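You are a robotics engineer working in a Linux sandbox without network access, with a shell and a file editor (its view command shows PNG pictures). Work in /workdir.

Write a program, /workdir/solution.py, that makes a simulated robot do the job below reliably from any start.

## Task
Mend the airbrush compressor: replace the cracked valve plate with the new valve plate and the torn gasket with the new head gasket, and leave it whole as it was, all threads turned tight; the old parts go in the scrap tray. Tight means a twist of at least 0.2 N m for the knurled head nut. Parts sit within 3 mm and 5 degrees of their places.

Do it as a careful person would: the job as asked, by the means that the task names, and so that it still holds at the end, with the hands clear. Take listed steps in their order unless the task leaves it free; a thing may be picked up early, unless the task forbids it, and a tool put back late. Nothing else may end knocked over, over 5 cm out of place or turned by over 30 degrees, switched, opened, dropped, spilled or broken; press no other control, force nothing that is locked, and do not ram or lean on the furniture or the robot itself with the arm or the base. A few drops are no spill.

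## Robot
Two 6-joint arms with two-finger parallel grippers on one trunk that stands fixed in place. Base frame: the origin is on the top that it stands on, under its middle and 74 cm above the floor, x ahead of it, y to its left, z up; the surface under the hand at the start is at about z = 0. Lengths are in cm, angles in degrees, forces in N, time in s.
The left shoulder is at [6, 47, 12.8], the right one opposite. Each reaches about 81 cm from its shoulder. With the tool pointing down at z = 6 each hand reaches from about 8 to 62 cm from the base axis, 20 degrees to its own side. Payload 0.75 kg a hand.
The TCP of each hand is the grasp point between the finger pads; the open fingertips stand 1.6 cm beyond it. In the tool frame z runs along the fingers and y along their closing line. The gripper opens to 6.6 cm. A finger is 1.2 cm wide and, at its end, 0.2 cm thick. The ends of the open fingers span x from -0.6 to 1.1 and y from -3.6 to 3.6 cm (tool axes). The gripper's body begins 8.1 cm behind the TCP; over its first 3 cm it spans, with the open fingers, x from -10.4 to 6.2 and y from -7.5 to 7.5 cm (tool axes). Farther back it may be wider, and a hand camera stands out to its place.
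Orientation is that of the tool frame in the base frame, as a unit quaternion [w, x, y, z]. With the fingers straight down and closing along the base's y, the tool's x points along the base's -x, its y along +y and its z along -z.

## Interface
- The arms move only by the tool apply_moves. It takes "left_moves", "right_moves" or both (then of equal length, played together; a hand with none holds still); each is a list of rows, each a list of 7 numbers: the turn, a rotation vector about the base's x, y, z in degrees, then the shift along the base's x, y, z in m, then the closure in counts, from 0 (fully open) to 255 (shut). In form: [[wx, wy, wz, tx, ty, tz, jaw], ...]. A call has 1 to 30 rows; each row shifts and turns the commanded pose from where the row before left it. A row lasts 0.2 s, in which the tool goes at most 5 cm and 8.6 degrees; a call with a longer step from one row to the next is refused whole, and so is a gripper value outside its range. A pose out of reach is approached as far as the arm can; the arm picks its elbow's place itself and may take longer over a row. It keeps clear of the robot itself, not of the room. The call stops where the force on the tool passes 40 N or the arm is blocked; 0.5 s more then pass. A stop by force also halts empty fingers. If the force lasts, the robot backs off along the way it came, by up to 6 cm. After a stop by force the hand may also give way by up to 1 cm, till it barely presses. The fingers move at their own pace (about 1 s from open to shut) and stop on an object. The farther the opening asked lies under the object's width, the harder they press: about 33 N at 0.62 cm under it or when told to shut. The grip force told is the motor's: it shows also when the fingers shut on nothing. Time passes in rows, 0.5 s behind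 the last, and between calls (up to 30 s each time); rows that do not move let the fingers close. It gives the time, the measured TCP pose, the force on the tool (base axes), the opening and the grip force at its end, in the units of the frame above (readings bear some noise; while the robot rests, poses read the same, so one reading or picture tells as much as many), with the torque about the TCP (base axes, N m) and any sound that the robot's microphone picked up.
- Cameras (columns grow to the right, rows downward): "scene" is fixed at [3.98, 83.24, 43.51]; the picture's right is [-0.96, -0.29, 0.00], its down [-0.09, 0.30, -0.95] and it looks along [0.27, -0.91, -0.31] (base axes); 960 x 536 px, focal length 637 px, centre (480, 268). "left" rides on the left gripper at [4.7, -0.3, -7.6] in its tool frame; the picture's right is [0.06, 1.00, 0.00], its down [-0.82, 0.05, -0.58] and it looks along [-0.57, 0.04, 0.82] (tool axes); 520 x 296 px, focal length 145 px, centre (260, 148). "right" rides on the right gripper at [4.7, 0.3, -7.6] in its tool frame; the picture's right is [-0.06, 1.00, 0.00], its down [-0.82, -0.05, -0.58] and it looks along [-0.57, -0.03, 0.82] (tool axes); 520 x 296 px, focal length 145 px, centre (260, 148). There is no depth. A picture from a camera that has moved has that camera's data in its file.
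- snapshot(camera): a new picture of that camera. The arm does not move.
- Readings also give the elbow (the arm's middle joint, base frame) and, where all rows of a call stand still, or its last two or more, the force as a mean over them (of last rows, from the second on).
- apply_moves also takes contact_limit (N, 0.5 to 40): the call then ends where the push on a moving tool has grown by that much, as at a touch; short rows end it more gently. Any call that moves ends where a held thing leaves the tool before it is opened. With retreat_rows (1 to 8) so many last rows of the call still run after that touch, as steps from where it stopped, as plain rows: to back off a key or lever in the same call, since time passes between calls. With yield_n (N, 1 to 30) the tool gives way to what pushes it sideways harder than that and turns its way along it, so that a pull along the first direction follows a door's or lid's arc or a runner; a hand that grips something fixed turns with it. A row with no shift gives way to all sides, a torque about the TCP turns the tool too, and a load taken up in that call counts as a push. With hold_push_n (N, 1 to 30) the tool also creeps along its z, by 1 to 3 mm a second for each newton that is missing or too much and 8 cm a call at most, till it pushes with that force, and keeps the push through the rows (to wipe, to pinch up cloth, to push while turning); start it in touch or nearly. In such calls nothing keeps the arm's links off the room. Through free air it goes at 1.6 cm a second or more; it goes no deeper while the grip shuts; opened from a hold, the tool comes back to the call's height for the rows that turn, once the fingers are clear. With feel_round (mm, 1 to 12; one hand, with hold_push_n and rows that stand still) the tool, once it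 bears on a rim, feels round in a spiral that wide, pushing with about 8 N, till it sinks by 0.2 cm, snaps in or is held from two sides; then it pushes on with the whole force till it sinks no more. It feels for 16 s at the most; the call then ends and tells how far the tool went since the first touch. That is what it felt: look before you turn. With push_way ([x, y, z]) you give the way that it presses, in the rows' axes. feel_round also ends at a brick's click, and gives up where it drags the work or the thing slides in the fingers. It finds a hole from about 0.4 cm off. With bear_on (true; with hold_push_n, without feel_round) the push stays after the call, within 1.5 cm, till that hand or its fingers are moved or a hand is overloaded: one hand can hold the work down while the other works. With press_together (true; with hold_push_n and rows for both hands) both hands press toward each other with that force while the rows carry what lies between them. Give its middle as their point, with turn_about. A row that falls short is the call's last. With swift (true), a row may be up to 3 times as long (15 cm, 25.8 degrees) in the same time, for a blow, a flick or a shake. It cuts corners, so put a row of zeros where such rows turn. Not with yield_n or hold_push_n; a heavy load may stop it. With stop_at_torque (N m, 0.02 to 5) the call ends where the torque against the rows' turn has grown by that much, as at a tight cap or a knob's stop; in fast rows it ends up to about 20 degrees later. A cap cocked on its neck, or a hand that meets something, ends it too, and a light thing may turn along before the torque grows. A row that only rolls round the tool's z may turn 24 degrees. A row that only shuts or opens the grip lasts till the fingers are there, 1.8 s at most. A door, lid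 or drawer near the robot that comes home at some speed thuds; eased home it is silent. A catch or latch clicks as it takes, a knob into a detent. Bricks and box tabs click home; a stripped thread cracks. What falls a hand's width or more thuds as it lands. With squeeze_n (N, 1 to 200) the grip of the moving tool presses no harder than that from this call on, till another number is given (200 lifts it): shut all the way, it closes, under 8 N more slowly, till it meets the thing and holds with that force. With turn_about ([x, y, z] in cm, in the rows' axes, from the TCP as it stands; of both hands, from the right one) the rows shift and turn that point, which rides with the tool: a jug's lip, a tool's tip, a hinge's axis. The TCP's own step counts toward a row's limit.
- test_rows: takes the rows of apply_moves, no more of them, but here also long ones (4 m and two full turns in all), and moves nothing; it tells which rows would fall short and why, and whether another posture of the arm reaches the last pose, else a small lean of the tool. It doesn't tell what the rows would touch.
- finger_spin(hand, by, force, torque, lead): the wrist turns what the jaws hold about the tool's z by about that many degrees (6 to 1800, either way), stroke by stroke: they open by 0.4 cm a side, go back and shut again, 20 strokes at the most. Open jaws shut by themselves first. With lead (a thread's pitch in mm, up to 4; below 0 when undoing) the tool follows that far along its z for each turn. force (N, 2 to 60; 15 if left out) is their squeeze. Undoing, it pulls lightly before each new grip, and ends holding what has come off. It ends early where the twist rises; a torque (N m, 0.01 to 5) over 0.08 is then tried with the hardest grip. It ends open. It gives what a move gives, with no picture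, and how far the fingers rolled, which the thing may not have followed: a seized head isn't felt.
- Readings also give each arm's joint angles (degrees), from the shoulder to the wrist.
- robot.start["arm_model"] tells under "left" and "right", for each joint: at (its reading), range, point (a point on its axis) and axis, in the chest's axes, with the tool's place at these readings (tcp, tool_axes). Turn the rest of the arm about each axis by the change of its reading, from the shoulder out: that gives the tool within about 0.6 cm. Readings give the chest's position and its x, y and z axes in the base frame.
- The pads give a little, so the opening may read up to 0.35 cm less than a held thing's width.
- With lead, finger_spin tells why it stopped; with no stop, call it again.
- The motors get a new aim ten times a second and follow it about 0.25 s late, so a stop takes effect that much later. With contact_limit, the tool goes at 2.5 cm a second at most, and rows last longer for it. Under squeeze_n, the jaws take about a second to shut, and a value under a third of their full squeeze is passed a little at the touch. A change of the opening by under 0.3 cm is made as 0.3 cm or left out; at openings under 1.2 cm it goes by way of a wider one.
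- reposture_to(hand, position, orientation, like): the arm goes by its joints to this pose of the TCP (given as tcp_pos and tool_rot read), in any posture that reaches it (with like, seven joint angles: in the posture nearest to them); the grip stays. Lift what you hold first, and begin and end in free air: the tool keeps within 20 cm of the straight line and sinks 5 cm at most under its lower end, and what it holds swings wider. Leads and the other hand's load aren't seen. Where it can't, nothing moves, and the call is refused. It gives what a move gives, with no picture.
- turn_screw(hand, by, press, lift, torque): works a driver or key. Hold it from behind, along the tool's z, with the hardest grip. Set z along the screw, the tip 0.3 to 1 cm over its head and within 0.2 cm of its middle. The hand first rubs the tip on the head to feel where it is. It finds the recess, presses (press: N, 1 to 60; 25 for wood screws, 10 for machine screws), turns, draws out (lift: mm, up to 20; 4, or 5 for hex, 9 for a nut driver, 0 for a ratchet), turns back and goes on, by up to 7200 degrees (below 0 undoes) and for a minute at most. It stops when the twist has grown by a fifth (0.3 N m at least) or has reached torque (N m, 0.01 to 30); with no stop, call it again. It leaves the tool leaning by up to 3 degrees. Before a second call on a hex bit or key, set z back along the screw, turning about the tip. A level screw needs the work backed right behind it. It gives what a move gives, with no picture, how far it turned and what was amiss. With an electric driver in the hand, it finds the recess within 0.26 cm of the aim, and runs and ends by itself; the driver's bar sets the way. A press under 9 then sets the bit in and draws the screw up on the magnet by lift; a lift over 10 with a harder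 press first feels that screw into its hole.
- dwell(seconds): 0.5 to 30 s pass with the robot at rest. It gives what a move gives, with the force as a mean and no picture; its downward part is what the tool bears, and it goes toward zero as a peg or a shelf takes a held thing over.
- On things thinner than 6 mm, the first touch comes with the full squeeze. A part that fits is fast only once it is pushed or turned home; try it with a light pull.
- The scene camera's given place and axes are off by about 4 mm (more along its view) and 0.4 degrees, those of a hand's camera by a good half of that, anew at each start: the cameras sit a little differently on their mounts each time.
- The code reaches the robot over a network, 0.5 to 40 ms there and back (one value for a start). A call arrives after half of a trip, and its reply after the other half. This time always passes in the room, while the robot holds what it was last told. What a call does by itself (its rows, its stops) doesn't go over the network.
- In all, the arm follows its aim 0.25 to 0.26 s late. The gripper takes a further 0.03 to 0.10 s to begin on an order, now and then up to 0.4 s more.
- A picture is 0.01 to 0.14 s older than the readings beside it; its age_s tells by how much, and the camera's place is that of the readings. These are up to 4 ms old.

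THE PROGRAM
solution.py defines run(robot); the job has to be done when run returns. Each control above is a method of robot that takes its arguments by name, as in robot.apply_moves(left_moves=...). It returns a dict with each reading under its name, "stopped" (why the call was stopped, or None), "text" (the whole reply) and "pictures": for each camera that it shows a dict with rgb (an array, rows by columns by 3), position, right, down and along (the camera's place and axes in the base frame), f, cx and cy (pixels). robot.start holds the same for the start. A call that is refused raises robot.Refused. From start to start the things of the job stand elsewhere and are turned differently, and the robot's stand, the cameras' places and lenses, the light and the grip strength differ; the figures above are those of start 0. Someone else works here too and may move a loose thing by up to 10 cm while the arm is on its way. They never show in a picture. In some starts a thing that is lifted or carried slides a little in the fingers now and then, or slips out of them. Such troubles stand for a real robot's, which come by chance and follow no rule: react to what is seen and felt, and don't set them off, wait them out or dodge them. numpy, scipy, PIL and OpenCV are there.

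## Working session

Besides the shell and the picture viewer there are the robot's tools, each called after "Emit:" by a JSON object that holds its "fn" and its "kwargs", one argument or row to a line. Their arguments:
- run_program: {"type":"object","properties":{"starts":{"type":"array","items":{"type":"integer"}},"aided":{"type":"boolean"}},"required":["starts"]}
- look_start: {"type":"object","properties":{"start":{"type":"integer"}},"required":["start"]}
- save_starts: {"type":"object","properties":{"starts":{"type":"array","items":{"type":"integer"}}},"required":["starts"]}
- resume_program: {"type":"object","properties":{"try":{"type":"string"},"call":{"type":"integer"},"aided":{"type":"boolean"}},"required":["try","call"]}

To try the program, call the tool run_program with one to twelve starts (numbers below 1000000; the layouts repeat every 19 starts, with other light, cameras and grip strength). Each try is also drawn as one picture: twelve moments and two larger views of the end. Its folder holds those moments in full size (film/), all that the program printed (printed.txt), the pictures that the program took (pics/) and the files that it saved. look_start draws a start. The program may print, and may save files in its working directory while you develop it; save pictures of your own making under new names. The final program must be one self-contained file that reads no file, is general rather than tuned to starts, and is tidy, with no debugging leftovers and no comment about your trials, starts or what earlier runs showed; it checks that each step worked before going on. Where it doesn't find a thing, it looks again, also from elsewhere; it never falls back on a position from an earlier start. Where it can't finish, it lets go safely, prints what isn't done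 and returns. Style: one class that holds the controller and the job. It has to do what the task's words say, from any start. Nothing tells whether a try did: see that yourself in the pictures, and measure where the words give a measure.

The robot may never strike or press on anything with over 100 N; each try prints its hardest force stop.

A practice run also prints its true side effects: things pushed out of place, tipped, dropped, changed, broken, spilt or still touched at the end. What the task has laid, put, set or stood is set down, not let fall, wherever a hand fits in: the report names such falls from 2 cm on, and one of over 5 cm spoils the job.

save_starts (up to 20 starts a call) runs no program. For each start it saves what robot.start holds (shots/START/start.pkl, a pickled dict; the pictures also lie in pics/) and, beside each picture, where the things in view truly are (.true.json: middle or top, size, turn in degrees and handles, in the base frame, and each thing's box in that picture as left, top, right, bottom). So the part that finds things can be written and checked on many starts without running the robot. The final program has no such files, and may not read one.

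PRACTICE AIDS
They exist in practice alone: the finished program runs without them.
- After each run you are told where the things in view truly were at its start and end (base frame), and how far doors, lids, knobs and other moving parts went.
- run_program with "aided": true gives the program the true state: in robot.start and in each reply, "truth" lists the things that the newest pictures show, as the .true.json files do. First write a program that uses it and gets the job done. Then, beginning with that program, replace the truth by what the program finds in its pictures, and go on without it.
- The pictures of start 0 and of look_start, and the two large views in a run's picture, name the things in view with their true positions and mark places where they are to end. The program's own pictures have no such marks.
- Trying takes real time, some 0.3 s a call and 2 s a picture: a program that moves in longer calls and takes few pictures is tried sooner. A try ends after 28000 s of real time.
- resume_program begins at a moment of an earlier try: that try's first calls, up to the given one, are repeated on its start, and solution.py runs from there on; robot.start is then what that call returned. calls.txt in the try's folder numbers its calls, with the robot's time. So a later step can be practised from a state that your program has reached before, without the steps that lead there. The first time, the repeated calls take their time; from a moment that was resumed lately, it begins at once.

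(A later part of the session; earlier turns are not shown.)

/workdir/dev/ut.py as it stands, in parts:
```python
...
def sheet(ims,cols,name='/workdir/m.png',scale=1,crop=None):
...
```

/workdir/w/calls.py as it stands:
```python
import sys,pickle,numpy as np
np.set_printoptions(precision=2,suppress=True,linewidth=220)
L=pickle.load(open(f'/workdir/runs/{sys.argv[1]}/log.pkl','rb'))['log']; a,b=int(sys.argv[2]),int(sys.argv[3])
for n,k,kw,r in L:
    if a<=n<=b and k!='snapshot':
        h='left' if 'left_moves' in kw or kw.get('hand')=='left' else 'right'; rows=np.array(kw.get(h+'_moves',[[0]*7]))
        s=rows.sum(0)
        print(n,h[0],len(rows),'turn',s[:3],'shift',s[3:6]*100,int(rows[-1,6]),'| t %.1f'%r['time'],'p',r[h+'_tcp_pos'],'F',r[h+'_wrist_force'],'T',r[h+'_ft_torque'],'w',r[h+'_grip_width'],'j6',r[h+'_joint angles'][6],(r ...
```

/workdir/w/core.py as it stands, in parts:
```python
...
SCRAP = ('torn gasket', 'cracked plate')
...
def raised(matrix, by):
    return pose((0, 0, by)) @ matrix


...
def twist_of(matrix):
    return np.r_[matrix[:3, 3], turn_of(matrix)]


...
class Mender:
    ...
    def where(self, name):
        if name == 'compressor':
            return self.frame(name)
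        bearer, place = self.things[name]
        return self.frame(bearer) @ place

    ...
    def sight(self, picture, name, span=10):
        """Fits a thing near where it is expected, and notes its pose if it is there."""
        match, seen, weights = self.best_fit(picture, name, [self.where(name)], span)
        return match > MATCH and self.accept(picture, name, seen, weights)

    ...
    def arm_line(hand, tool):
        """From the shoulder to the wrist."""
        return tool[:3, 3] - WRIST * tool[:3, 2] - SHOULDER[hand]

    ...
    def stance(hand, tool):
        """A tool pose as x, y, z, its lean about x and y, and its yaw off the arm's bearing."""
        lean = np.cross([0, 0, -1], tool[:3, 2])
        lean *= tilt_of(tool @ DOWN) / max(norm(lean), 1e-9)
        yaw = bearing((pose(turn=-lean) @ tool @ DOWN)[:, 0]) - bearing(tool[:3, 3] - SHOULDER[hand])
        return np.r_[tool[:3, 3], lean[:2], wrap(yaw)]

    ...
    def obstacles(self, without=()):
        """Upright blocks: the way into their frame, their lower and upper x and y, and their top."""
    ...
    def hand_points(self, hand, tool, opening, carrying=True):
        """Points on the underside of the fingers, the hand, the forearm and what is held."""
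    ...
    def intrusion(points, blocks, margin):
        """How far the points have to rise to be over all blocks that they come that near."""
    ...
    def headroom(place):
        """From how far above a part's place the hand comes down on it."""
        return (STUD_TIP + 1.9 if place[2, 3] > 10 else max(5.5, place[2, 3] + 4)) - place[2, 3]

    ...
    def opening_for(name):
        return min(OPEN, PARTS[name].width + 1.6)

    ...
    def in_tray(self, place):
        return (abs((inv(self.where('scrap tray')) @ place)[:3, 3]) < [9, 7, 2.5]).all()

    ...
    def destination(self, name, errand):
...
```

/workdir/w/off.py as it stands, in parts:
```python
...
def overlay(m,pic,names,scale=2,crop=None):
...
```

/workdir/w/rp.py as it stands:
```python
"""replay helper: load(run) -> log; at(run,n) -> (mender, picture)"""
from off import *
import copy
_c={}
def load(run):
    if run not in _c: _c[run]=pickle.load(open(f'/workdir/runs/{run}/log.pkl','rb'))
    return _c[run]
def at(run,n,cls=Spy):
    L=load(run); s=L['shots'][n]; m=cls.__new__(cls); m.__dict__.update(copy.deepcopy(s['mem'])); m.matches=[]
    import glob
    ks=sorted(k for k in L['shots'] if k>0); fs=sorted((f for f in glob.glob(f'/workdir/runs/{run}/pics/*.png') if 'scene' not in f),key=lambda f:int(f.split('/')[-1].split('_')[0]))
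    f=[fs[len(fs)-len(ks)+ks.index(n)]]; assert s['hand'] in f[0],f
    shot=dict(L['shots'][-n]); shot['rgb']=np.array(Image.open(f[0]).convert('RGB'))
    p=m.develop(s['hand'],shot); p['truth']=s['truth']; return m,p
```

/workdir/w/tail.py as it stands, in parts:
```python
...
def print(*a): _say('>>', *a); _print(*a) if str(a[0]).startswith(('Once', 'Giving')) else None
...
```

```bash
cd /workdir/runs && grep -n "route" 019_start4/trace.txt | cut -c1-120; awk '/STEP 9/,/STEP 13/' 019_start4/trace.txt | grep -E "lower.*until (7.65|6.50|6.85|5.70|6.35|5.20|4.15|3.00|-1.00)|>>|REPLY|STEP" | cut -c1-150; python3 ../w/calls.py 019_start4 782 808 | cut -c1-170
```

```text
50: route first nut park right park lean 12 to [ 22.5 -16.    0. ] 62 cpu 0.0
80: route second nut park right park lean 0 to [ 15. -16.   0.] 74 cpu 0.0
96: route first sleeve park right park lean 12 to [ 15.  -23.5   0. ] 69 cpu 0.0
112: route second sleeve park right park lean 0 to [  7.5 -16.    0. ] 87 cpu 0.0
128: route head cover park right park lean 4 to [  7.5 -26.5   0. ] -95 cpu 0.0
144: route cylinder head park right park lean 16 to [24. -7.  0.] -140 cpu 0.0
160: route torn gasket scrap right scrap lean 4 to [ 32.57 -32.41   0.4 ] 86 cpu 0.0
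178: route cracked plate scrap right scrap lean 4 to [ 26.11 -31.98   0.4 ] 86 cpu 0.0
196: route valve plate fit left park lean 0 to [13.5  0.5  0. ] -90 cpu 0.0
211: route valve plate fit right fit lean 4 to [38.58 -6.33 11.8 ] -95 cpu 0.0
238: route head gasket fit left park lean 0 to [13.5  0.5  0. ] -90 cpu 0.0
253: route head gasket fit right fit lean 4 to [38.55 -6.35 12.6 ] -95 cpu 0.0
280: route cylinder head fit right fit lean 20 to [38.51 -6.38 13.1 ] -95 cpu 3.1
306: route head cover fit right fit lean 4 to [38.46 -6.38 15.3 ] -96 cpu 0.0
407: route head cover fit right fit lean 6 to [38.47 -6.35 15.3 ] -96 cpu 0.0
447: route first sleeve fit right fit lean 12 to [38.78 -3.26 16.3 ] 53 cpu 0.0
472: route first sleeve fit right fit lean 8 to [38.9  -3.61 16.3 ] 53 cpu 0.0
481: route first sleeve fit right fit lean 8 to [38.85 -3.64 16.3 ] 53 cpu 0.0
489: route first sleeve fit right fit lean 8 to [38.85 -3.63 16.3 ] 53 cpu 0.0
497: route first sleeve fit right fit lean 8 to [38.83 -3.65 16.3 ] 53 cpu 0.0
STEP 9 fit the valve plate call 473 time 574.7
  lower 505 calls 10 until -1.00 got 0.17 miss [ 0.03 -0.03] [-0.24  0.19  0.18] F [-1.7, 9.1, 4.9]
  lower 547 calls 2 until 7.65 got 7.55 miss [0.05 0.08] [-0.44 -0.09  0.02] F [5.7, 6.4, 3.4]
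  lower 555 calls 4 until 6.50 got 6.37 miss [ 0.02 -0.  ] [-0.89  0.4   0.03] F [8.1, 9.2, 2.5]
  lower 573 calls 17 until -1.00 got 0.12 miss [-0.05 -0.07] [ 0.66 -0.49  0.12] F [2.3, 4.7, -4.2]
>> Done: fit the valve plate.
STEP 10 fit the head gasket call 579 time 682.6
  lower 612 calls 11 until -1.00 got 0.20 miss [-0.04  0.03] [-0.07 -0.01  0.15] F [-0.9, 4.6, 1.8]
  lower 651 calls 1 until 6.85 got 6.53 miss [-0.04  0.06] [-0.36  0.63  0.  ] F [9.4, 11.6, 4.3]
  lower 662 calls 8 until 5.70 got 5.44 miss [0.02 0.06] [-0.43  0.54 -0.04] F [8.2, 10.6, 3.9]
  lower 680 calls 17 until -1.00 got 0.12 miss [ 0.   -0.12] [ 0.14  0.04 -0.11] F [-5.4, -6.8, -2.6]
>> Done: fit the head gasket.
STEP 11 fit the cylinder head call 685 time 791.2
  lower 713 calls 1 until 6.35 got 6.32 miss [0.02 0.03] [-0.18  0.44  0.17] F [5.7, 7.1, 1.4]
  lower 732 calls 12 until 5.20 got 5.05 miss [ 0.09 -0.02] [ 0.35 -0.36 -0.28] F [3.1, 0.7, 1.3]
  lower 748 calls 15 until -1.00 got -0.01 miss [ 0.12 -0.1 ] [ 0.59 -0.31 -0.77] F [1.7, -3.1, -3.7]
>> Done: fit the cylinder head.
STEP 12 fit the head cover call 756 time 860.2
  lower 782 calls 1 until 4.15 got 4.05 miss [0.12 0.14] [-1.17  0.69  0.06] F [8.7, 11.6, 2.8]
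  lower 808 calls 19 until 3.00 got 3.59 miss [0.11 0.17] [-0.36  0.16  0.08] F [-7.0, -8.9, -4.2]
  lower 816 calls 1 until 4.15 got 4.21 miss [0.06 0.14] [-1.19  0.5   0.23] F [9.6, 11.1, 3.8]
  lower 834 calls 14 until 3.00 got 3.60 miss [ 0.02 -0.01] [ 0.27 -0.09 -0.02] F [5.2, 6.6, 7.7]
  lower 843 calls 1 until 4.15 got 3.96 miss [-0.03  0.13] [-0.55  0.36 -0.34] F [6.5, 8.3, 1.5]
  lower 856 calls 9 until 3.00 got 3.61 miss [-0.22 -0.22] [-0.13  0.14  0.11] F [-6.5, -8.8, -4.8]
  lower 866 calls 0 until 4.15 got 4.22 miss [0.09 0.11] [-0.29  0.41  0.12] F [6.9, 9.1, 3.1]
  lower 880 calls 11 until 3.00 got 3.65 miss [-0.21 -0.33] [-0.01  0.31  0.1 ] F [-7.5, -8.8, -5.9]
  lower 892 calls 1 until 4.15 got 4.19 miss [-0.06 -0.1 ] [-0.89  0.91 -0.08] F [9.3, 11.6, 4.3]
  lower 910 calls 12 until 3.00 got 3.68 miss [-0.04 -0.03] [ 0.51 -0.36  0.16] F [-0.2, 0.5, 2.9]
  lower 920 calls 1 until 4.15 got 3.80 miss [ 0.18 -0.01] [-0.82  0.9  -0.19] F [8.8, 11.3, 4.1]
  lower 933 calls 8 until 3.00 got 3.76 miss [-0.04  0.04] [ 0.73 -0.03  0.16] F [0.5, 1.4, 2.4]
  lower 943 calls 3 until 4.15 got 4.22 miss [-0.01 -0.06] [-0.23  0.69  0.15] F [5.9, 5.7, 0.8]
  lower 957 calls 11 until 3.00 got 3.79 miss [-0.05 -0.06] [ 0.72 -0.12  0.22] F [0.5, 0.6, 2.1]
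  lower 967 calls 1 until 4.15 got 4.02 miss [0.06 0.07] [-0.36  0.48 -0.01] F [7.8, 10.4, 3.2]
  lower 978 calls 8 until 3.00 got 3.73 miss [0.03 0.  ] [ 0.58 -0.16  0.22] F [6.0, 8.1, 7.8]
>> Once more: the head cover does not go onto the studs.
  lower 992 calls 4 until 4.15 got 4.06 miss [0.04 0.01] [-0.32  0.65 -0.34] F [9.1, 11.2, 3.6]
  lower 1005 calls 12 until 3.00 got 3.68 miss [-0.06 -0.29] [ 0.4   0.04 -0.05] F [-8.2, -9.0, -5.3]
  lower 1020 calls 4 until 4.15 got 4.14 miss [ 0.04 -0.01] [-0.43  0.66  0.07] F [9.6, 10.8, 4.3]
  lower 1034 calls 11 until 3.00 got 3.69 miss [-0.04 -0.04] [ 0.74 -0.41  0.2 ] F [1.5, 1.0, 1.3]
  lower 1043 calls 1 until 4.15 got 3.99 miss [0.04 0.  ] [-0.35  0.58  0.18] F [9.1, 11.6, 4.7]
  lower 1056 calls 12 until 3.00 got 3.06 miss [ 0.1  -0.04] [ 0.22 -0.57 -0.53] F [5.9, 5.3, 4.1]
  lower 1068 calls 11 until -1.00 got 0.07 miss [ 0.22 -0.16] [ 0.27 -0.8  -1.27] F [0.7, -5.3, -7.3]
>> Done: fit the head cover.
STEP 13 fit the first sleeve call 1073 time 1123.0
782 r 2 turn [ 0.   -0.02  0.23] shift [-0.13 -0.16 -0.15] 255 | t 887.6 p [38.61, -6.12, 21.45] F [8.7, 11.6, 2.8] T [-0.1, 0.0, -0.07] w 5.48 j6 -32.0  
784 r 2 turn [0. 0. 0.] shift [-0.09 -0.1  -0.03] 255 | t 888.9 p [38.4, -6.36, 21.39] F [9.3, 11.0, 3.6] T [-0.1, -0.01, -0.07] w 5.48 j6 -32.0  
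785 r 2 turn [0. 0. 0.] shift [ 0.06  0.07 -0.03] 255 | t 889.8 p [38.36, -6.44, 21.42] F [0.2, -0.1, -3.5] T [0.01, -0.06, -0.09] w 5.48 j6 -32.0  
786 r 2 turn [0. 0. 0.] shift [ 0.09  0.12 -0.03] 255 | t 890.7 p [38.42, -6.38, 21.73] F [-3.9, -4.1, -3.9] T [-0.03, 0.0, -0.02] w 5.48 j6 -32.0  
787 r 2 turn [0. 0. 0.] shift [ 0.04  0.08 -0.03] 255 | t 891.6 p [38.45, -6.34, 22.03] F [-5.7, -5.3, -3.9] T [-0.02, -0.03, -0.01] w 5.48 j6 -32.0  
788 r 2 turn [0. 0. 0.] shift [ 0.02  0.06 -0.03] 255 | t 892.5 p [38.48, -6.33, 22.16] F [-6.0, -8.5, -4.0] T [0.01, -0.07, -0.08] w 5.48 j6 -32.0  
789 r 2 turn [0. 0. 0.] shift [-0.14  0.17 -0.03] 255 | t 893.5 p [38.48, -6.33, 22.18] F [-6.4, -6.8, -4.2] T [-0.04, -0.05, 0.0] w 5.48 j6 -32.0  
790 r 2 turn [0. 0. 0.] shift [ 0.    0.05 -0.15] 255 | t 894.4 p [38.5, -6.3, 22.18] F [-6.6, -8.5, -4.5] T [-0.06, 0.06, 0.03] w 5.48 j6 -32.0  
791 r 2 turn [0. 0. 0.] shift [-0.01  0.03 -0.15] 255 | t 895.3 p [38.58, -6.15, 22.18] F [0.9, 1.2, 2.6] T [-0.05, 0.02, 0.03] w 5.48 j6 -32.0  
792 r 2 turn [0. 0. 0.] shift [-0.07 -0.08 -0.15] 255 | t 896.2 p [38.57, -6.17, 21.6] F [4.5, 4.5, 2.6] T [-0.08, 0.06, 0.01] w 5.48 j6 -32.0  
793 r 2 turn [0. 0. 0.] shift [-0.06 -0.06 -0.15] 255 | t 897.2 p [38.54, -6.17, 21.09] F [7.8, 9.3, 3.2] T [-0.06, 0.05, 0.04] w 5.48 j6 -32.0  
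794 r 2 turn [0. 0. 0.] shift [-0.04 -0.06 -0.15] 255 | t 898.1 p [38.52, -6.19, 21.08] F [8.1, 10.5, 5.5] T [0.04, -0.03, -0.05] w 5.48 j6 -32.0  
795 r 2 turn [0. 0. 0.] shift [-0.03 -0.05 -0.15] 255 | t 899.0 p [38.51, -6.2, 21.07] F [8.5, 8.6, 6.4] T [0.06, 0.0, 0.02] w 5.48 j6 -32.0  
796 r 2 turn [0. 0. 0.] shift [-0.02 -0.04 -0.15] 255 | t 899.9 p [38.5, -6.2, 21.06] F [7.6, 7.9, 5.7] T [0.06, -0.01, 0.01] w 5.48 j6 -32.0  
797 r 2 turn [0. 0. 0.] shift [-0.01 -0.04 -0.15] 255 | t 900.8 p [38.49, -6.21, 21.05] F [6.5, 8.3, 7.3] T [0.07, 0.0, -0.01] w 5.48 j6 -32.0  
798 r 2 turn [0. 0. 0.] shift [ 0.   -0.03 -0.15] 255 | t 901.8 p [38.5, -6.22, 20.99] F [7.7, 8.7, 8.5] T [0.11, 0.0, 0.01] w 5.48 j6 -32.0  
799 r 2 turn [0. 0. 0.] shift [-0.01 -0.03 -0.15] 255 | t 902.7 p [38.38, -6.35, 21.02] F [5.8, 7.9, 7.7] T [-0.12, -0.02, 0.03] w 5.48 j6 -32.0  
800 r 2 turn [0. 0. 0.] shift [ 0.08  0.06 -0.15] 255 | t 903.6 p [38.38, -6.36, 21.02] F [4.0, 4.3, 6.4] T [-0.02, -0.01, -0.01] w 5.48 j6 -32.0  
801 r 2 turn [0. 0. 0.] shift [ 0.08  0.07 -0.15] 255 | t 904.5 p [38.38, -6.36, 21.02] F [2.0, 1.5, 4.7] T [-0.02, -0.03, -0.07] w 5.48 j6 -32.0  
802 r 2 turn [0. 0. 0.] shift [ 0.08  0.07 -0.15] 255 | t 905.5 p [38.38, -6.36, 21.02] F [-1.4, -2.1, 5.7] T [-0.02, 0.05, -0.04] w 5.48 j6 -32.0  
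803 r 2 turn [0. 0. 0.] shift [ 0.08  0.07 -0.15] 255 | t 906.4 p [38.38, -6.35, 21.02] F [-4.9, -4.5, 4.6] T [-0.01, -0.03, -0.02] w 5.48 j6 -32.0  
804 r 2 turn [0. 0. 0.] shift [ 0.08  0.06 -0.15] 255 | t 907.3 p [38.38, -6.35, 21.02] F [-6.4, -8.1, 3.8] T [-0.07, -0.02, -0.05] w 5.48 j6 -32.0  
805 r 2 turn [0. 0. 0.] shift [ 0.08  0.06 -0.15] 255 | t 908.2 p [38.41, -6.32, 21.02] F [-5.8, -7.2, 5.8] T [-0.25, 0.1, -0.07] w 5.48 j6 -32.0  
806 r 2 turn [0. 0. 0.] shift [ 0.05  0.04 -0.15] 255 | t 909.1 p [38.47, -6.23, 21.0] F [-8.2, -11.8, 6.4] T [0.19, -0.03, -0.03] w 5.48 j6 -32.0  
807 r 2 turn [0. 0. 0.] shift [ 0.01 -0.02 -0.15] 255 | t 910.0 p [38.47, -6.23, 21.0] F [-4.7, -6.8, 10.7] T [-0.14, 0.06, -0.06] w 5.48 j6 -32.0  
808 r 1 turn [0. 0. 0.] shift [0.   0.   1.45] 255 | t 910.8 p [38.59, -6.09, 21.08] F [-7.0, -8.9, -4.2] T [0.01, -0.06, -0.02] w 5.48 j6 -32.1  
```

```bash
cd /workdir/runs && awk '/STEP 13/,0' 019_start4/trace.txt | grep -vE "sight.* compressor  True" | cut -c1-200 | head -40
```

```text
STEP 13 fit the first sleeve call 1073 time 1123.0
 route first sleeve fit right fit lean 12 to [38.78 -3.26 16.3 ] 53 cpu 0.0
  travel 1074 right [ 14.91 -23.76   7.39  11.2   -4.3    0.  ] miss [0.1  0.09 0.18] [-0.07  0.3   0.04]
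  sight 1075 first sleeve table True 0.67 1 chg [-0.41  0.06  0.05  0.   -0.01  0.  ] ERR [ 0.31 -0.31  0.13] true [15.0, -23.7, 0.6] yaw -81.0 tilt 0
  lower 1081 calls 6 until 2.10 got 2.14 miss [-0.01 -0.02] [ 0.05 -0.4  -0.27] F [1.1, 0.2, 2.2]
  sight 1082 first sleeve table True 0.66 1 chg [-0.04 -0.16  0.08  0.   -0.01 -0.  ] ERR [ 0.44 -0.41  0.21] true [15.0, -23.7, 0.6] yaw -81.0 tilt 0
  lower 1087 calls 5 until 0.00 got 0.03 miss [-0.01  0.02] [ 0.01 -0.17  0.05] F [-1.4, 1.0, 2.1]
  shut 1088 first sleeve 1.38 32.8
  lift 1091 calls 3 True [-0.05 -0.1   1.32] F [-0.8, 0.0, -4.6]
  sight 1092 first sleeve right True 0.62 1 chg [ 0.03  0.02  0.01  0.   -0.16 -0.  ] ERR [ 0.42 -0.39  0.23] true [14.9, -23.8, 1.9] yaw -83.0 tilt 1
  travel 1093 right [38.61 -3.54 22.78  9.55 -7.17  0.03] miss [-0.43 -0.14  0.34] [ 0.2  -0.05  0.44]
  sight 1094 first sleeve right True 0.48 4 chg [-0.05 -0.04  0.    0.02 -0.09 -0.  ] ERR [ 0.22 -0.45  0.55] true [38.4, -2.9, 21.3] yaw -100.0 tilt 1
  lower 1096 calls 2 until 3.70 got 3.62 miss [0.04 0.27] [-0.7  -0.18  0.4 ] F [6.8, 10.4, 3.8]
  sight 1097 first sleeve right True 0.45 4 chg [ 0.05 -0.01  0.01  0.   -0.11 -0.  ] ERR [ 0.11 -0.15  0.43] true [39.0, -2.7, 20.1] yaw -101.0 tilt 1
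  lower 1099 calls 2 until 3.15 got 3.14 miss [0.04 0.03] [-1.17 -0.35 -0.26] F [8.4, 11.1, 4.4]
  sight 1100 first sleeve right True 0.46 4 chg [-0.03  0.02  0.01  0.   -0.11 -0.  ] ERR [ 0.06 -0.15  0.45] true [39.0, -3.0, 19.6] yaw -101.0 tilt 1
  lower 1108 calls 8 until 2.00 got 2.04 miss [ 0.07 -0.06] [-0.37 -0.14 -0.05] F [7.1, 8.5, 4.1]
  sight 1109 first sleeve right False 0.24 4 chg [ 0.  0.  0. -0.  0. -0.] 
  lower 1119 calls 10 until -1.00 got 0.44 miss [ 0.02 -0.19] [ 0.43 -0.78 -0.07] F [-3.2, -7.6, -5.0]
  lift 1124 calls 4 True [ 0.07 -0.02  2.91] F [-6.8, -10.1, -6.1]
  sight 1125 first sleeve compressor True 0.52 4 chg [-0.3  -0.09 -0.06  0.    0.    0.  ] ERR [-0.12 -0.41  1.04] true [39.1, -3.2, 16.9] yaw -102.0 tilt 0
>> Once more: the first sleeve does not sit in its place.
 route first sleeve fit right fit lean 8 to [38.9  -3.61 16.3 ] 53 cpu 0.0
  travel 1126 right [38.73 -4.22 22.77  6.35 -4.86  0.  ] miss [-0.1  -0.2   0.41] [ 0.15 -0.33  0.  ]
  lower 1129 calls 2 until 2.10 got 1.86 miss [0.06 0.06] [-0.43  0.29 -0.17] F [2.2, 1.5, -0.8]
  lower 1136 calls 6 until 0.00 got -0.14 miss [-0.02  0.02] [-0.03  0.36 -0.27] F [7.9, 10.5, 4.1]
REPLY 1137 stopped in row 1 (right hand): the held thing left the tool; the commanded pose is now the measured one []
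  shut 1138 first sleeve 0.0 25.2
>> Once more: the fingers did not shut on the first sleeve.
 route first sleeve fit right fit lean 8 to [38.85 -3.64 16.3 ] 53 cpu 0.0
  travel 1140 right [38.68 -4.26 22.77  6.36 -4.86  0.  ] miss [-0.16 -0.18  1.69] [ 1.29 -0.94 -0.14]
  lower 1145 calls 4 until 2.10 got 1.75 miss [0.09 0.13] [-0.55  0.61 -0.06] F [7.5, 10.1, 3.4]
  lower 1150 calls 4 until 0.00 got 0.07 miss [0.02 0.02] [ 0.03  0.03 -0.27] F [7.6, 11.4, 1.9]
  shut 1152 first sleeve 0.32 33.4
>> Once more: the fingers did not shut on the first sleeve.
 route first sleeve fit right fit lean 8 to [38.85 -3.63 16.3 ] 53 cpu 0.0
  travel 1154 right [38.68 -4.24 22.77  6.36 -4.86  0.  ] miss [0.02 0.11 1.41] [ 1.56 -1.2   0.05]
  lower 1159 calls 4 until 2.10 got 2.04 miss [0.07 0.07] [-0.33  0.43  0.19] F [5.4, 7.3, 3.9]
  lower 1165 calls 5 until 0.00 got 0.05 miss [ 0.02 -0.02] [-0.3  -0.2  -0.12] F [7.1, 11.2, 3.5]
  shut 1167 first sleeve 0.3 32.7
```

```bash
cd /workdir/runs && ls ../dev | tr '\n' ' '; grep -l feel_round ../dev/*.py; awk '/STEP 9/,/STEP 13/' 019_start4/trace.txt | grep -E "sight.*(right|compressor)" | awk '!/table/' | cut -c1-175 | sed 's/  */ /g' | head -56
```

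```text
P1.pkl P2.pkl a1.py a10.py a11.py a12.py a13.py a14.py a2.py a3.py a4.py a5.py a6.py a7.py a8.py a9.py base.py e10.py e11.py e2.py e3.py e4.py e5.py e6.py e7.py e8.py e9.py fits1.pkl fits2.pkl kin.py mdl.py trk.py trk_in.py ut.py vis.py ../dev/e9.py
 sight 537 valve plate right True 0.64 1 chg [-0. 0.02 -0.05 0.13 -0.43 -0.21] ERR [ 0.03 -0.14 -0.04] true [14.0, 0.3, 1.7] yaw -91.0 tilt 1
 sight 539 valve plate right True 0.6 1 chg [-0. -0.05 0.03 0.37 0.19 0.1 ] ERR [-0.04 0.01 0.01] true [38.5, -6.3, 21.6] yaw -95.0 tilt 0
 sight 539 compressor True 0.59 1 chg [-0. 0. 0. 0. 0. 0.] off [ 0.12 -0.19 -0.34]
 sight 545 valve plate right True 0.59 1 chg [-0.01 0.06 0.02 0.37 0.06 -0.08] ERR [-0.04 0.06 0.04] true [38.9, -6.3, 20.3] yaw -95.0 tilt 1
 sight 545 compressor True 0.62 1 chg [-0. 0. 0. 0. 0. 0.] off [ 0.12 -0.19 -0.34]
 sight 548 valve plate right True 0.6 1 chg [-0.02 -0.03 -0.01 -0.04 -0.05 -0.06] ERR [-0.1 0.06 0.03] true [38.9, -6.2, 19.7] yaw -95.0 tilt 1
 sight 548 compressor True 0.64 1 chg [-0. -0. 0. 0. 0. -0.] off [ 0.12 -0.19 -0.34]
 sight 556 valve plate right True 0.63 1 chg [ 0.03 0.01 0.01 -0.11 0.05 0.03] ERR [-0. 0.02 0.08] true [38.8, -6.3, 18.5] yaw -95.0 tilt 1
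 sight 579 compressor True 0.61 1 chg [ 0.02 -0.02 0. 0. 0. -0.02] off [ 0.14 -0.21 -0.37]
 sight 579 valve plate compressor True 0.68 1 chg [ 0.01 -0.03 -0.03 -0.19 -0.5 -0.04] ERR [0.01 0.02 0.1 ] true [38.7, -6.3, 12.2] yaw -95.0 tilt 0
 sight 643 head gasket right True 0.57 4 chg [ 0.01 -0.03 0.04 -0.18 -0.55 -0.29] ERR [ 0.06 -0.26 -0.09] true [13.7, 0.3, 1.5] yaw -91.0 tilt 1
 sight 645 head gasket right True 0.52 4 chg [ 0.03 0.01 -0.01 0.28 0.14 -0.12] ERR [-0.07 -0.05 0.05] true [38.8, -6.4, 21.6] yaw -95.0 tilt 1
 sight 645 compressor True 0.42 4 chg [ 0. -0.01 0. 0. 0. -0. ] off [ 0.14 -0.22 -0.37]
 sight 650 head gasket right True 0.54 4 chg [-0.03 0.01 0.03 -0.28 0.2 -0.03] ERR [ 0.01 -0.06 0.05] true [38.8, -6.0, 19.7] yaw -95.0 tilt 1
 sight 650 compressor True 0.62 2 chg [ 0.01 -0.01 0. 0. 0. -0. ] off [ 0.15 -0.22 -0.37]
 sight 652 head gasket right True 0.52 4 chg [ 0.02 -0.02 -0. 0.03 -0.15 0.09] ERR [-0. -0.1 0.08] true [38.7, -6.1, 19.3] yaw -95.0 tilt 1
 sight 652 compressor True 0.42 4 chg [0. 0. 0. 0. 0. 0.] off [ 0.15 -0.22 -0.37]
 sight 663 head gasket right True 0.54 4 chg [ 0.03 -0.01 0. 0.3 0.11 0.04] ERR [-0.04 -0.11 0.1 ] true [38.8, -6.1, 18.2] yaw -95.0 tilt 1
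 sight 685 compressor True 0.55 4 chg [ 0.03 -0.02 0. 0. 0. -0.01] off [ 0.17 -0.25 -0.38]
 sight 685 head gasket compressor True 0.63 1 chg [ 0.01 -0.03 -0.01 -0.52 0.63 0.09] ERR [-0.05 -0.15 0.07] true [38.8, -6.2, 12.9] yaw -95.0 tilt 0
 sight 706 cylinder head right True 0.46 4 chg [-0.07 0.03 0.02 -0.13 0.59 0.19] ERR [ 0.33 -0.2 0.03] true [24.2, -6.9, 2.5] yaw -139.0 tilt 1
 sight 708 cylinder head right True 0.58 4 chg [ 0.03 -0.02 -0.02 0.01 -0.55 -0.18] ERR [ 0.04 -0.07 0.17] true [38.5, -6.4, 21.8] yaw -95.0 tilt 1
 sight 708 compressor True 0.8 1 chg [-0. -0.01 0. 0. 0. -0.04] off [ 0.17 -0.25 -0.43]
 sight 712 cylinder head right True 0.55 4 chg [ 0.01 -0.03 0.03 -0.16 0.09 0.08] ERR [ 0.09 -0.14 0.03] true [38.7, -6.0, 20.9] yaw -95.0 tilt 0
 sight 712 compressor True 0.76 1 chg [ 0. -0.01 0. 0. 0. -0.06] off [ 0.17 -0.27 -0.49]
 sight 714 cylinder head right True 0.56 4 chg [-0. 0.03 0.03 0.1 -0.05 -0.07] ERR [ 0.12 -0.1 0.05] true [38.7, -6.1, 20.5] yaw -95.0 tilt 1
 sight 714 compressor True 0.74 1 chg [ 0. -0.01 0. 0. 0. -0.05] off [ 0.18 -0.28 -0.54]
 sight 733 cylinder head right True 0.55 4 chg [-0. -0. -0.03 0.05 -0.02 -0.09] ERR [ 0.07 -0.14 -0.08] true [38.8, -6.1, 19.3] yaw -95.0 tilt 1
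 sight 756 compressor True 0.62 1 chg [ 0. -0.03 0. 0. 0. -0.15] off [ 0.18 -0.3 -0.69]
 sight 756 cylinder head compressor True 0.78 1 chg [ 0.04 -0.07 0.05 -0.69 0.03 0.33] ERR [ 0.16 -0.15 0.05] true [38.7, -6.2, 14.2] yaw -95.0 tilt 0
 sight 777 head cover right True 0.75 1 chg [-0.05 -0.04 0.03 -0.36 -0.53 -0.01] ERR [ 0.39 -0.58 -0.25] true [7.5, -27.0, 2.3] yaw -95.0 tilt 1
 sight 779 head cover right True 0.74 1 chg [-0. 0.03 -0.43 0.1 -2.28 -0.02] ERR [ 0.13 -0.19 -0.14] true [38.5, -6.1, 21.3] yaw -95.0 tilt 3
 sight 779 compressor True 0.46 4 chg [0. 0. 0. 0. 0. 0.] off [ 0.18 -0.3 -0.69]
 sight 781 head cover right True 0.76 1 chg [ 0.04 -0.02 0.04 0.14 -0.08 -0.01] ERR [ 0.13 -0.13 -0.06] true [38.8, -5.9, 20.4] yaw -95.0 tilt 2
 sight 781 compressor True 0.5 4 chg [-0. 0. 0. 0. 0. 0.] off [ 0.18 -0.3 -0.68]
 sight 783 head cover right True 0.75 1 chg [ 0.01 0.02 0.02 -0.07 0.08 0.02] ERR [ 0.19 -0.13 -0.13] true [38.7, -6.0, 20.0] yaw -95.0 tilt 2
 sight 783 compressor True 0.48 4 chg [-0. 0. 0. 0. 0. 0.] off [ 0.18 -0.3 -0.68]
 sight 809 head cover right True 0.76 1 chg [-0.02 0.01 -0.01 0.01 -0.06 -0.05] ERR [ 0.18 -0.15 -0.13] true [38.7, -5.9, 19.6] yaw -95.0 tilt 1
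 sight 813 head cover right True 0.73 1 chg [-0.02 -0. 0.02 0.21 -0.02 0. ] ERR [ 0.18 -0.13 -0.16] true [38.8, -5.8, 21.7] yaw -94.0 tilt 2
 sight 813 compressor True 0.6 1 chg [ 0. -0. 0. 0. 0. -0.] off [ 0.18 -0.3 -0.68]
 sight 815 head cover right True 0.76 1 chg [-0. -0.03 -0.05 0.05 0.02 0.04] ERR [ 0.16 -0.13 -0.15] true [38.8, -5.8, 20.4] yaw -94.0 tilt 2
 sight 815 compressor True 0.52 4 chg [-0. -0. 0. 0. 0. 0.] off [ 0.18 -0.3 -0.68]
 sight 817 head cover right True 0.76 1 chg [-0. 0.01 0.05 -0.19 0.09 -0.03] ERR [ 0.23 -0.13 -0.15] true [38.6, -6.0, 20.2] yaw -95.0 tilt 2
 sight 817 compressor True 0.5 4 chg [-0. -0. 0. 0. 0. 0.] off [ 0.18 -0.3 -0.68]
 sight 835 head cover right True 0.74 1 chg [ 0.01 -0.01 -0.01 0.05 0.15 0.03] ERR [ 0.19 -0.13 -0.21] true [38.6, -6.1, 19.6] yaw -95.0 tilt 1
 sight 839 head cover right True 0.73 1 chg [-0.01 0.05 -0.01 0.23 0.07 0.04] ERR [ 0.2 -0.09 -0.18] true [38.6, -6.2, 21.5] yaw -94.0 tilt 1
 sight 839 compressor True 0.48 4 chg [ 0. -0. 0. 0. 0. -0.] off [ 0.18 -0.3 -0.68]
 sight 842 head cover right True 0.75 1 chg [-0. -0.05 0.02 -0.02 0. 0.01] ERR [ 0.22 -0.06 -0.16] true [38.6, -6.1, 20.4] yaw -95.0 tilt 1
 sight 842 compressor True 0.51 4 chg [-0. 0. 0. 0. 0. 0.] off [ 0.18 -0.3 -0.68]
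 sight 844 head cover right True 0.73 1 chg [ 0.03 0.04 -0.01 -0.14 -0.05 -0.02] ERR [ 0.16 -0.14 -0.14] true [38.6, -6.1, 19.9] yaw -95.0 tilt 1
 sight 844 compressor True 0.41 4 chg [-0. 0. 0. 0. 0. 0.] off [ 0.18 -0.3 -0.68]
 sight 857 head cover right True 0.71 1 chg [-0.02 -0.05 0.03 -0.13 0.17 -0.09] ERR [ 0.19 -0.13 -0.17] true [38.3, -6.4, 19.8] yaw -95.0 tilt 1
 sight 861 head cover right True 0.75 1 chg [ 0.01 0.03 -0.03 0.2 -0.05 0.03] ERR [ 0.21 -0.16 -0.19] true [38.3, -6.3, 22.0] yaw -94.0 tilt 1
 sight 861 compressor True 0.44 4 chg [-0. -0. 0. 0. 0. 0.] off [ 0.18 -0.3 -0.68]
 sight 866 head cover right True 0.78 1 chg [-0.03 -0. 0.01 0.01 0.02 0.06] ERR [ 0.18 -0.13 -0.15] true [38.7, -5.9, 20.2] yaw -95.0 tilt 1
 sight 866 compressor True 0.55 4 chg [-0. 0. 0. 0. 0. -0.] off [ 0.17 -0.3 -0.68]
```

```bash
cd /workdir/w && cat > t6.py <<'E'
from rp import *
ims=[]
for run,n,name in [('019_start4',783,'head cover'),('019_start4',756,'cylinder head')]:
    m,p=at(run,n); m.sight(p,name); m.sight(p,'compressor'); print(m.matches); ims.append(overlay(m,p,[name,'compressor'],3,(0,0,520,240)))
sheet(ims,1)
E
python3 t6.py
```

```text
[np.float64(0.76), np.float64(0.47), np.float64(0.48), np.float64(0.25), np.float64(0.49)]
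[np.float64(0.78), np.float64(0.66)]
```

View /workdir/m.png

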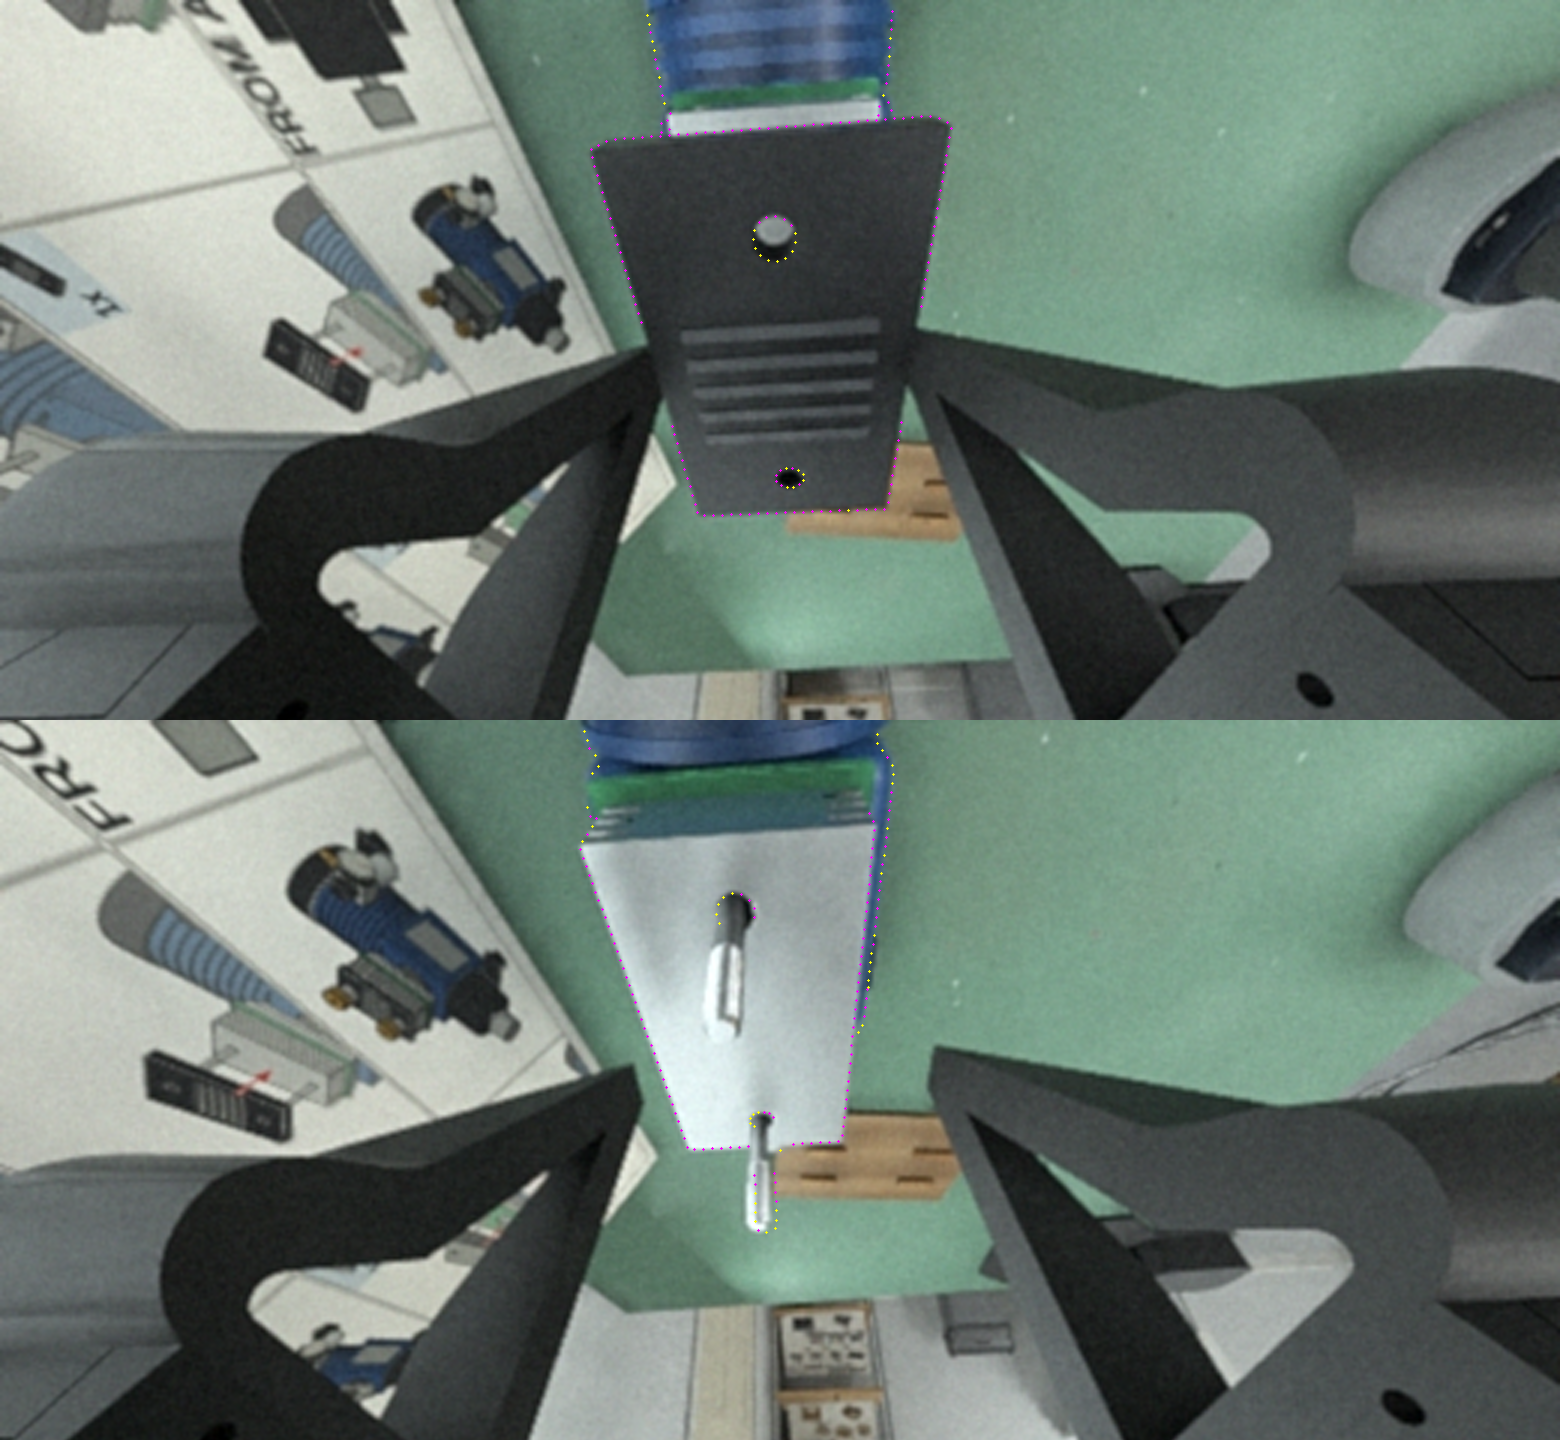

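```bash
cd /workdir/runs && tail -n 14 019_start4/trace.txt | cut -c1-190; python3 ../w/calls.py 019_start9 337 343 | cut -c1-200; cd ../w; cat > t8.py <<'E'
from rp import *
for run,name,errand in (('019_start13','valve plate','fit'),('019_start15','torn gasket','scrap')):
    L=load(run); n=max(k for k in L['shots']); m,p=at(run,n); m.sight(p,name); start=m.where(name); print(run,twist_of(start))
    end=m.destination(name,errand)
    for lean in (0,4,-4,8,-8,12,-12,16):
      for yaw in (0,180):
        hold=m.hold(name,lean,yaw); o=[]
        for place in (start,end):
            tool=place@hold; hand='right'
            lines=[m.arm_line(hand,raised(tool,h)) for h in (0,m.headroom(place))]
            pts=m.hand_points(hand,tool,m.opening_for(name),False)
            bl=m.obstacles((name,'scrap tray',*SCRAP) if m.in_tray(place) else (name,))
            ins=[m.intrusion(pts,[b],.5) for b in bl]
            o.append('reach %.1f yaw %.0f intr %.1f (%d)'%(norm(lines[1]),m.stance(hand,tool)[5],max(ins),np.argmax(ins)))
        print(lean,yaw,o)
E
python3 t8.py
```

```text
  lower 1165 calls 5 until 0.00 got 0.05 miss [ 0.02 -0.02] [-0.3  -0.2  -0.12] F [7.1, 11.2, 3.5]
  shut 1167 first sleeve 0.3 32.7
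>> Once more: the fingers did not shut on the first sleeve.
 route first sleeve fit right fit lean 8 to [38.83 -3.65 16.3 ] 53 cpu 0.0
  travel 1169 right [38.65 -4.26 22.77  6.36 -4.86  0.  ] miss [-0.21 -0.22  1.74] [ 1.29 -1.25 -0.08]
  sight 1170 compressor  True 0.51 4 chg [-0.   -0.    0.    0.    0.   -0.01] off [ 0.62 -0.21 -0.81]
  lower 1173 calls 3 until 2.10 got 2.09 miss [0.17 0.11] [-0.42  0.64  0.03] F [6.3, 9.3, 3.8]
  sight 1174 compressor  True 0.5 4 chg [ 0.01 -0.    0.    0.    0.    0.  ] off [ 0.63 -0.21 -0.81]
  lower 1181 calls 7 until 0.00 got 0.05 miss [0.08 0.07] [ 0.02 -0.09 -0.05] F [4.9, 6.5, 2.7]
  shut 1182 first sleeve 1.19 33.5
>> Once more: the first sleeve has slipped out of the fingers.
>> Giving up: neither hand can bring the first sleeve to its place. Not done: fit the first sleeve, fit the second sleeve, screw the first nut tight, screw the second nut tight.
  travel 1185 right [ 30.   -44.18  28.     0.     0.     0.  ] miss [0.58 0.43 1.22] [ 0.29 -1.84  0.5 ]
END 1185 1250.3 [  1.35  -0.11  -0.19  -2.06   0.64   0.12  -0.1   -0.02  -0.08  -0.15   0.13   0.1   -1.01  -0.48   0.21   1.36   1.05  -2.    -0.07   0.32   0.1   -0.18  -0.08  -0.11  38.5
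337 l 1 turn [0. 0. 0.] shift [0. 0. 0.] 255 | t 448.8 p [27.69, 5.39, 15.06] F [2.0, -3.3, 4.7] T [0.13, 0.03, -0.02] w 5.14 j6 0.3  
338 l 2 turn [0. 0. 0.] shift [0.  0.  0.7] 255 | t 449.8 p [27.66, 5.46, 15.1] F [-1.3, 2.2, -6.4] T [-0.14, -0.13, 0.02] w 5.14 j6 0.3  
339 l 2 turn [0. 0. 0.] shift [ 0.   -0.01  0.7 ] 255 | t 450.7 p [27.64, 5.44, 15.72] F [-0.2, 2.2, -6.8] T [-0.14, -0.13, -0.01] w 5.14 j6 0.3  
340 l 2 turn [0. 0. 0.] shift [0.  0.  0.7] 255 | t 451.7 p [27.65, 5.45, 16.38] F [-1.7, 2.6, -6.3] T [-0.14, -0.09, -0.02] w 5.14 j6 0.3  
341 l 2 turn [0. 0. 0.] shift [0.  0.  0.7] 255 | t 452.6 p [27.58, 5.57, 17.1] F [-1.6, 4.0, -3.0] T [-0.06, -0.02, 0.04] w 5.2 j6 0.3  
342 l 2 turn [0. 0. 0.] shift [ 0.03 -0.05  0.7 ] 255 | t 453.8 p [27.7, 5.42, 17.96] F [2.9, -4.2, 1.7] T [0.09, 0.04, -0.03] w 0.0 j6 0.3 stopped in row 1 (left hand): the held thing left the tool; 
343 l 1 turn [0. 0. 0.] shift [0. 0. 0.] 216 | t 455.2 p [27.71, 5.35, 17.95] F [2.4, -5.1, 1.9] T [0.07, 0.03, 0.05] w 1.0 j6 0.3  
019_start13 [ 13.34   0.89  -0.31   0.15   0.13 -90.75]
0 0 ['reach 50.4 yaw -172 intr -0.1 (0)', 'reach 61.2 yaw -148 intr -1.2 (3)']
0 180 ['reach 50.4 yaw 8 intr -0.1 (0)', 'reach 61.2 yaw 32 intr -1.2 (3)']
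4 0 ['reach 51.9 yaw -172 intr 0.0 (0)', 'reach 62.3 yaw -148 intr -1.2 (3)']
4 180 ['reach 49.0 yaw 8 intr 0.3 (0)', 'reach 60.1 yaw 32 intr -1.2 (3)']
-4 0 ['reach 49.0 yaw -172 intr 0.3 (0)', 'reach 60.1 yaw -148 intr -1.2 (3)']
-4 180 ['reach 51.9 yaw 8 intr 0.0 (0)', 'reach 62.3 yaw 32 intr -1.2 (3)']
8 0 ['reach 53.2 yaw -172 intr 0.2 (0)', 'reach 63.4 yaw -148 intr -1.1 (3)']
8 180 ['reach 47.6 yaw 8 intr 0.2 (0)', 'reach 59.0 yaw 32 intr -1.1 (3)']
-8 0 ['reach 47.6 yaw -172 intr 0.2 (0)', 'reach 59.0 yaw -148 intr -1.2 (3)']
-8 180 ['reach 53.2 yaw 8 intr 0.2 (0)', 'reach 63.4 yaw 32 intr -1.2 (3)']
12 0 ['reach 54.6 yaw -172 intr 0.4 (0)', 'reach 64.4 yaw -148 intr -1.1 (3)']
12 180 ['reach 46.2 yaw 8 intr 0.4 (0)', 'reach 57.8 yaw 32 intr -1.1 (3)']
-12 0 ['reach 46.2 yaw -172 intr 0.4 (0)', 'reach 57.8 yaw -148 intr -1.2 (3)']
-12 180 ['reach 54.6 yaw 8 intr 0.4 (0)', 'reach 64.4 yaw 32 intr -1.2 (3)']
16 0 ['reach 55.9 yaw -172 intr 0.7 (0)', 'reach 65.4 yaw -148 intr -1.0 (3)']
16 180 ['reach 44.7 yaw 8 intr 0.7 (0)', 'reach 56.6 yaw 32 intr -1.0 (3)']
019_start15 [ 13.38   0.48  -0.17   0.48   0.01 -90.07]
0 0 ['reach 50.0 yaw -171 intr -0.0 (0)', 'reach 37.8 yaw 33 intr -inf (0)']
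0 180 ['reach 50.0 yaw 9 intr 1.4 (3)', 'reach 37.8 yaw -147 intr -inf (0)']
4 0 ['reach 51.4 yaw -171 intr 1.9 (3)', 'reach 36.6 yaw 33 intr -inf (0)']
4 180 ['reach 48.6 yaw 9 intr 0.7 (3)', 'reach 39.0 yaw -147 intr -inf (0)']
-4 0 ['reach 48.6 yaw -171 intr 0.1 (0)', 'reach 39.0 yaw 33 intr -inf (0)']
-4 180 ['reach 51.4 yaw 9 intr 2.2 (3)', 'reach 36.6 yaw -147 intr -inf (0)']
8 0 ['reach 52.8 yaw -171 intr 2.3 (3)', 'reach 35.5 yaw 33 intr -inf (0)']
8 180 ['reach 47.1 yaw 9 intr 0.3 (0)', 'reach 40.1 yaw -147 intr -inf (0)']
-8 0 ['reach 47.1 yaw -171 intr 0.3 (0)', 'reach 40.1 yaw 33 intr -inf (0)']
-8 180 ['reach 52.8 yaw 9 intr 2.9 (3)', 'reach 35.5 yaw -147 intr -inf (0)']
12 0 ['reach 54.1 yaw -171 intr 2.8 (3)', 'reach 34.3 yaw 33 intr -inf (0)']
12 180 ['reach 45.7 yaw 9 intr 0.5 (0)', 'reach 41.2 yaw -147 intr -inf (0)']
-12 0 ['reach 45.7 yaw -171 intr 0.5 (0)', 'reach 41.2 yaw 33 intr -inf (0)']
-12 180 ['reach 54.1 yaw 9 intr 3.7 (3)', 'reach 34.3 yaw -147 intr -inf (0)']
16 0 ['reach 55.4 yaw -171 intr 3.3 (3)', 'reach 33.1 yaw 33 intr -inf (0)']
16 180 ['reach 44.2 yaw 9 intr 0.8 (0)', 'reach 42.3 yaw -147 intr -inf (0)']
```

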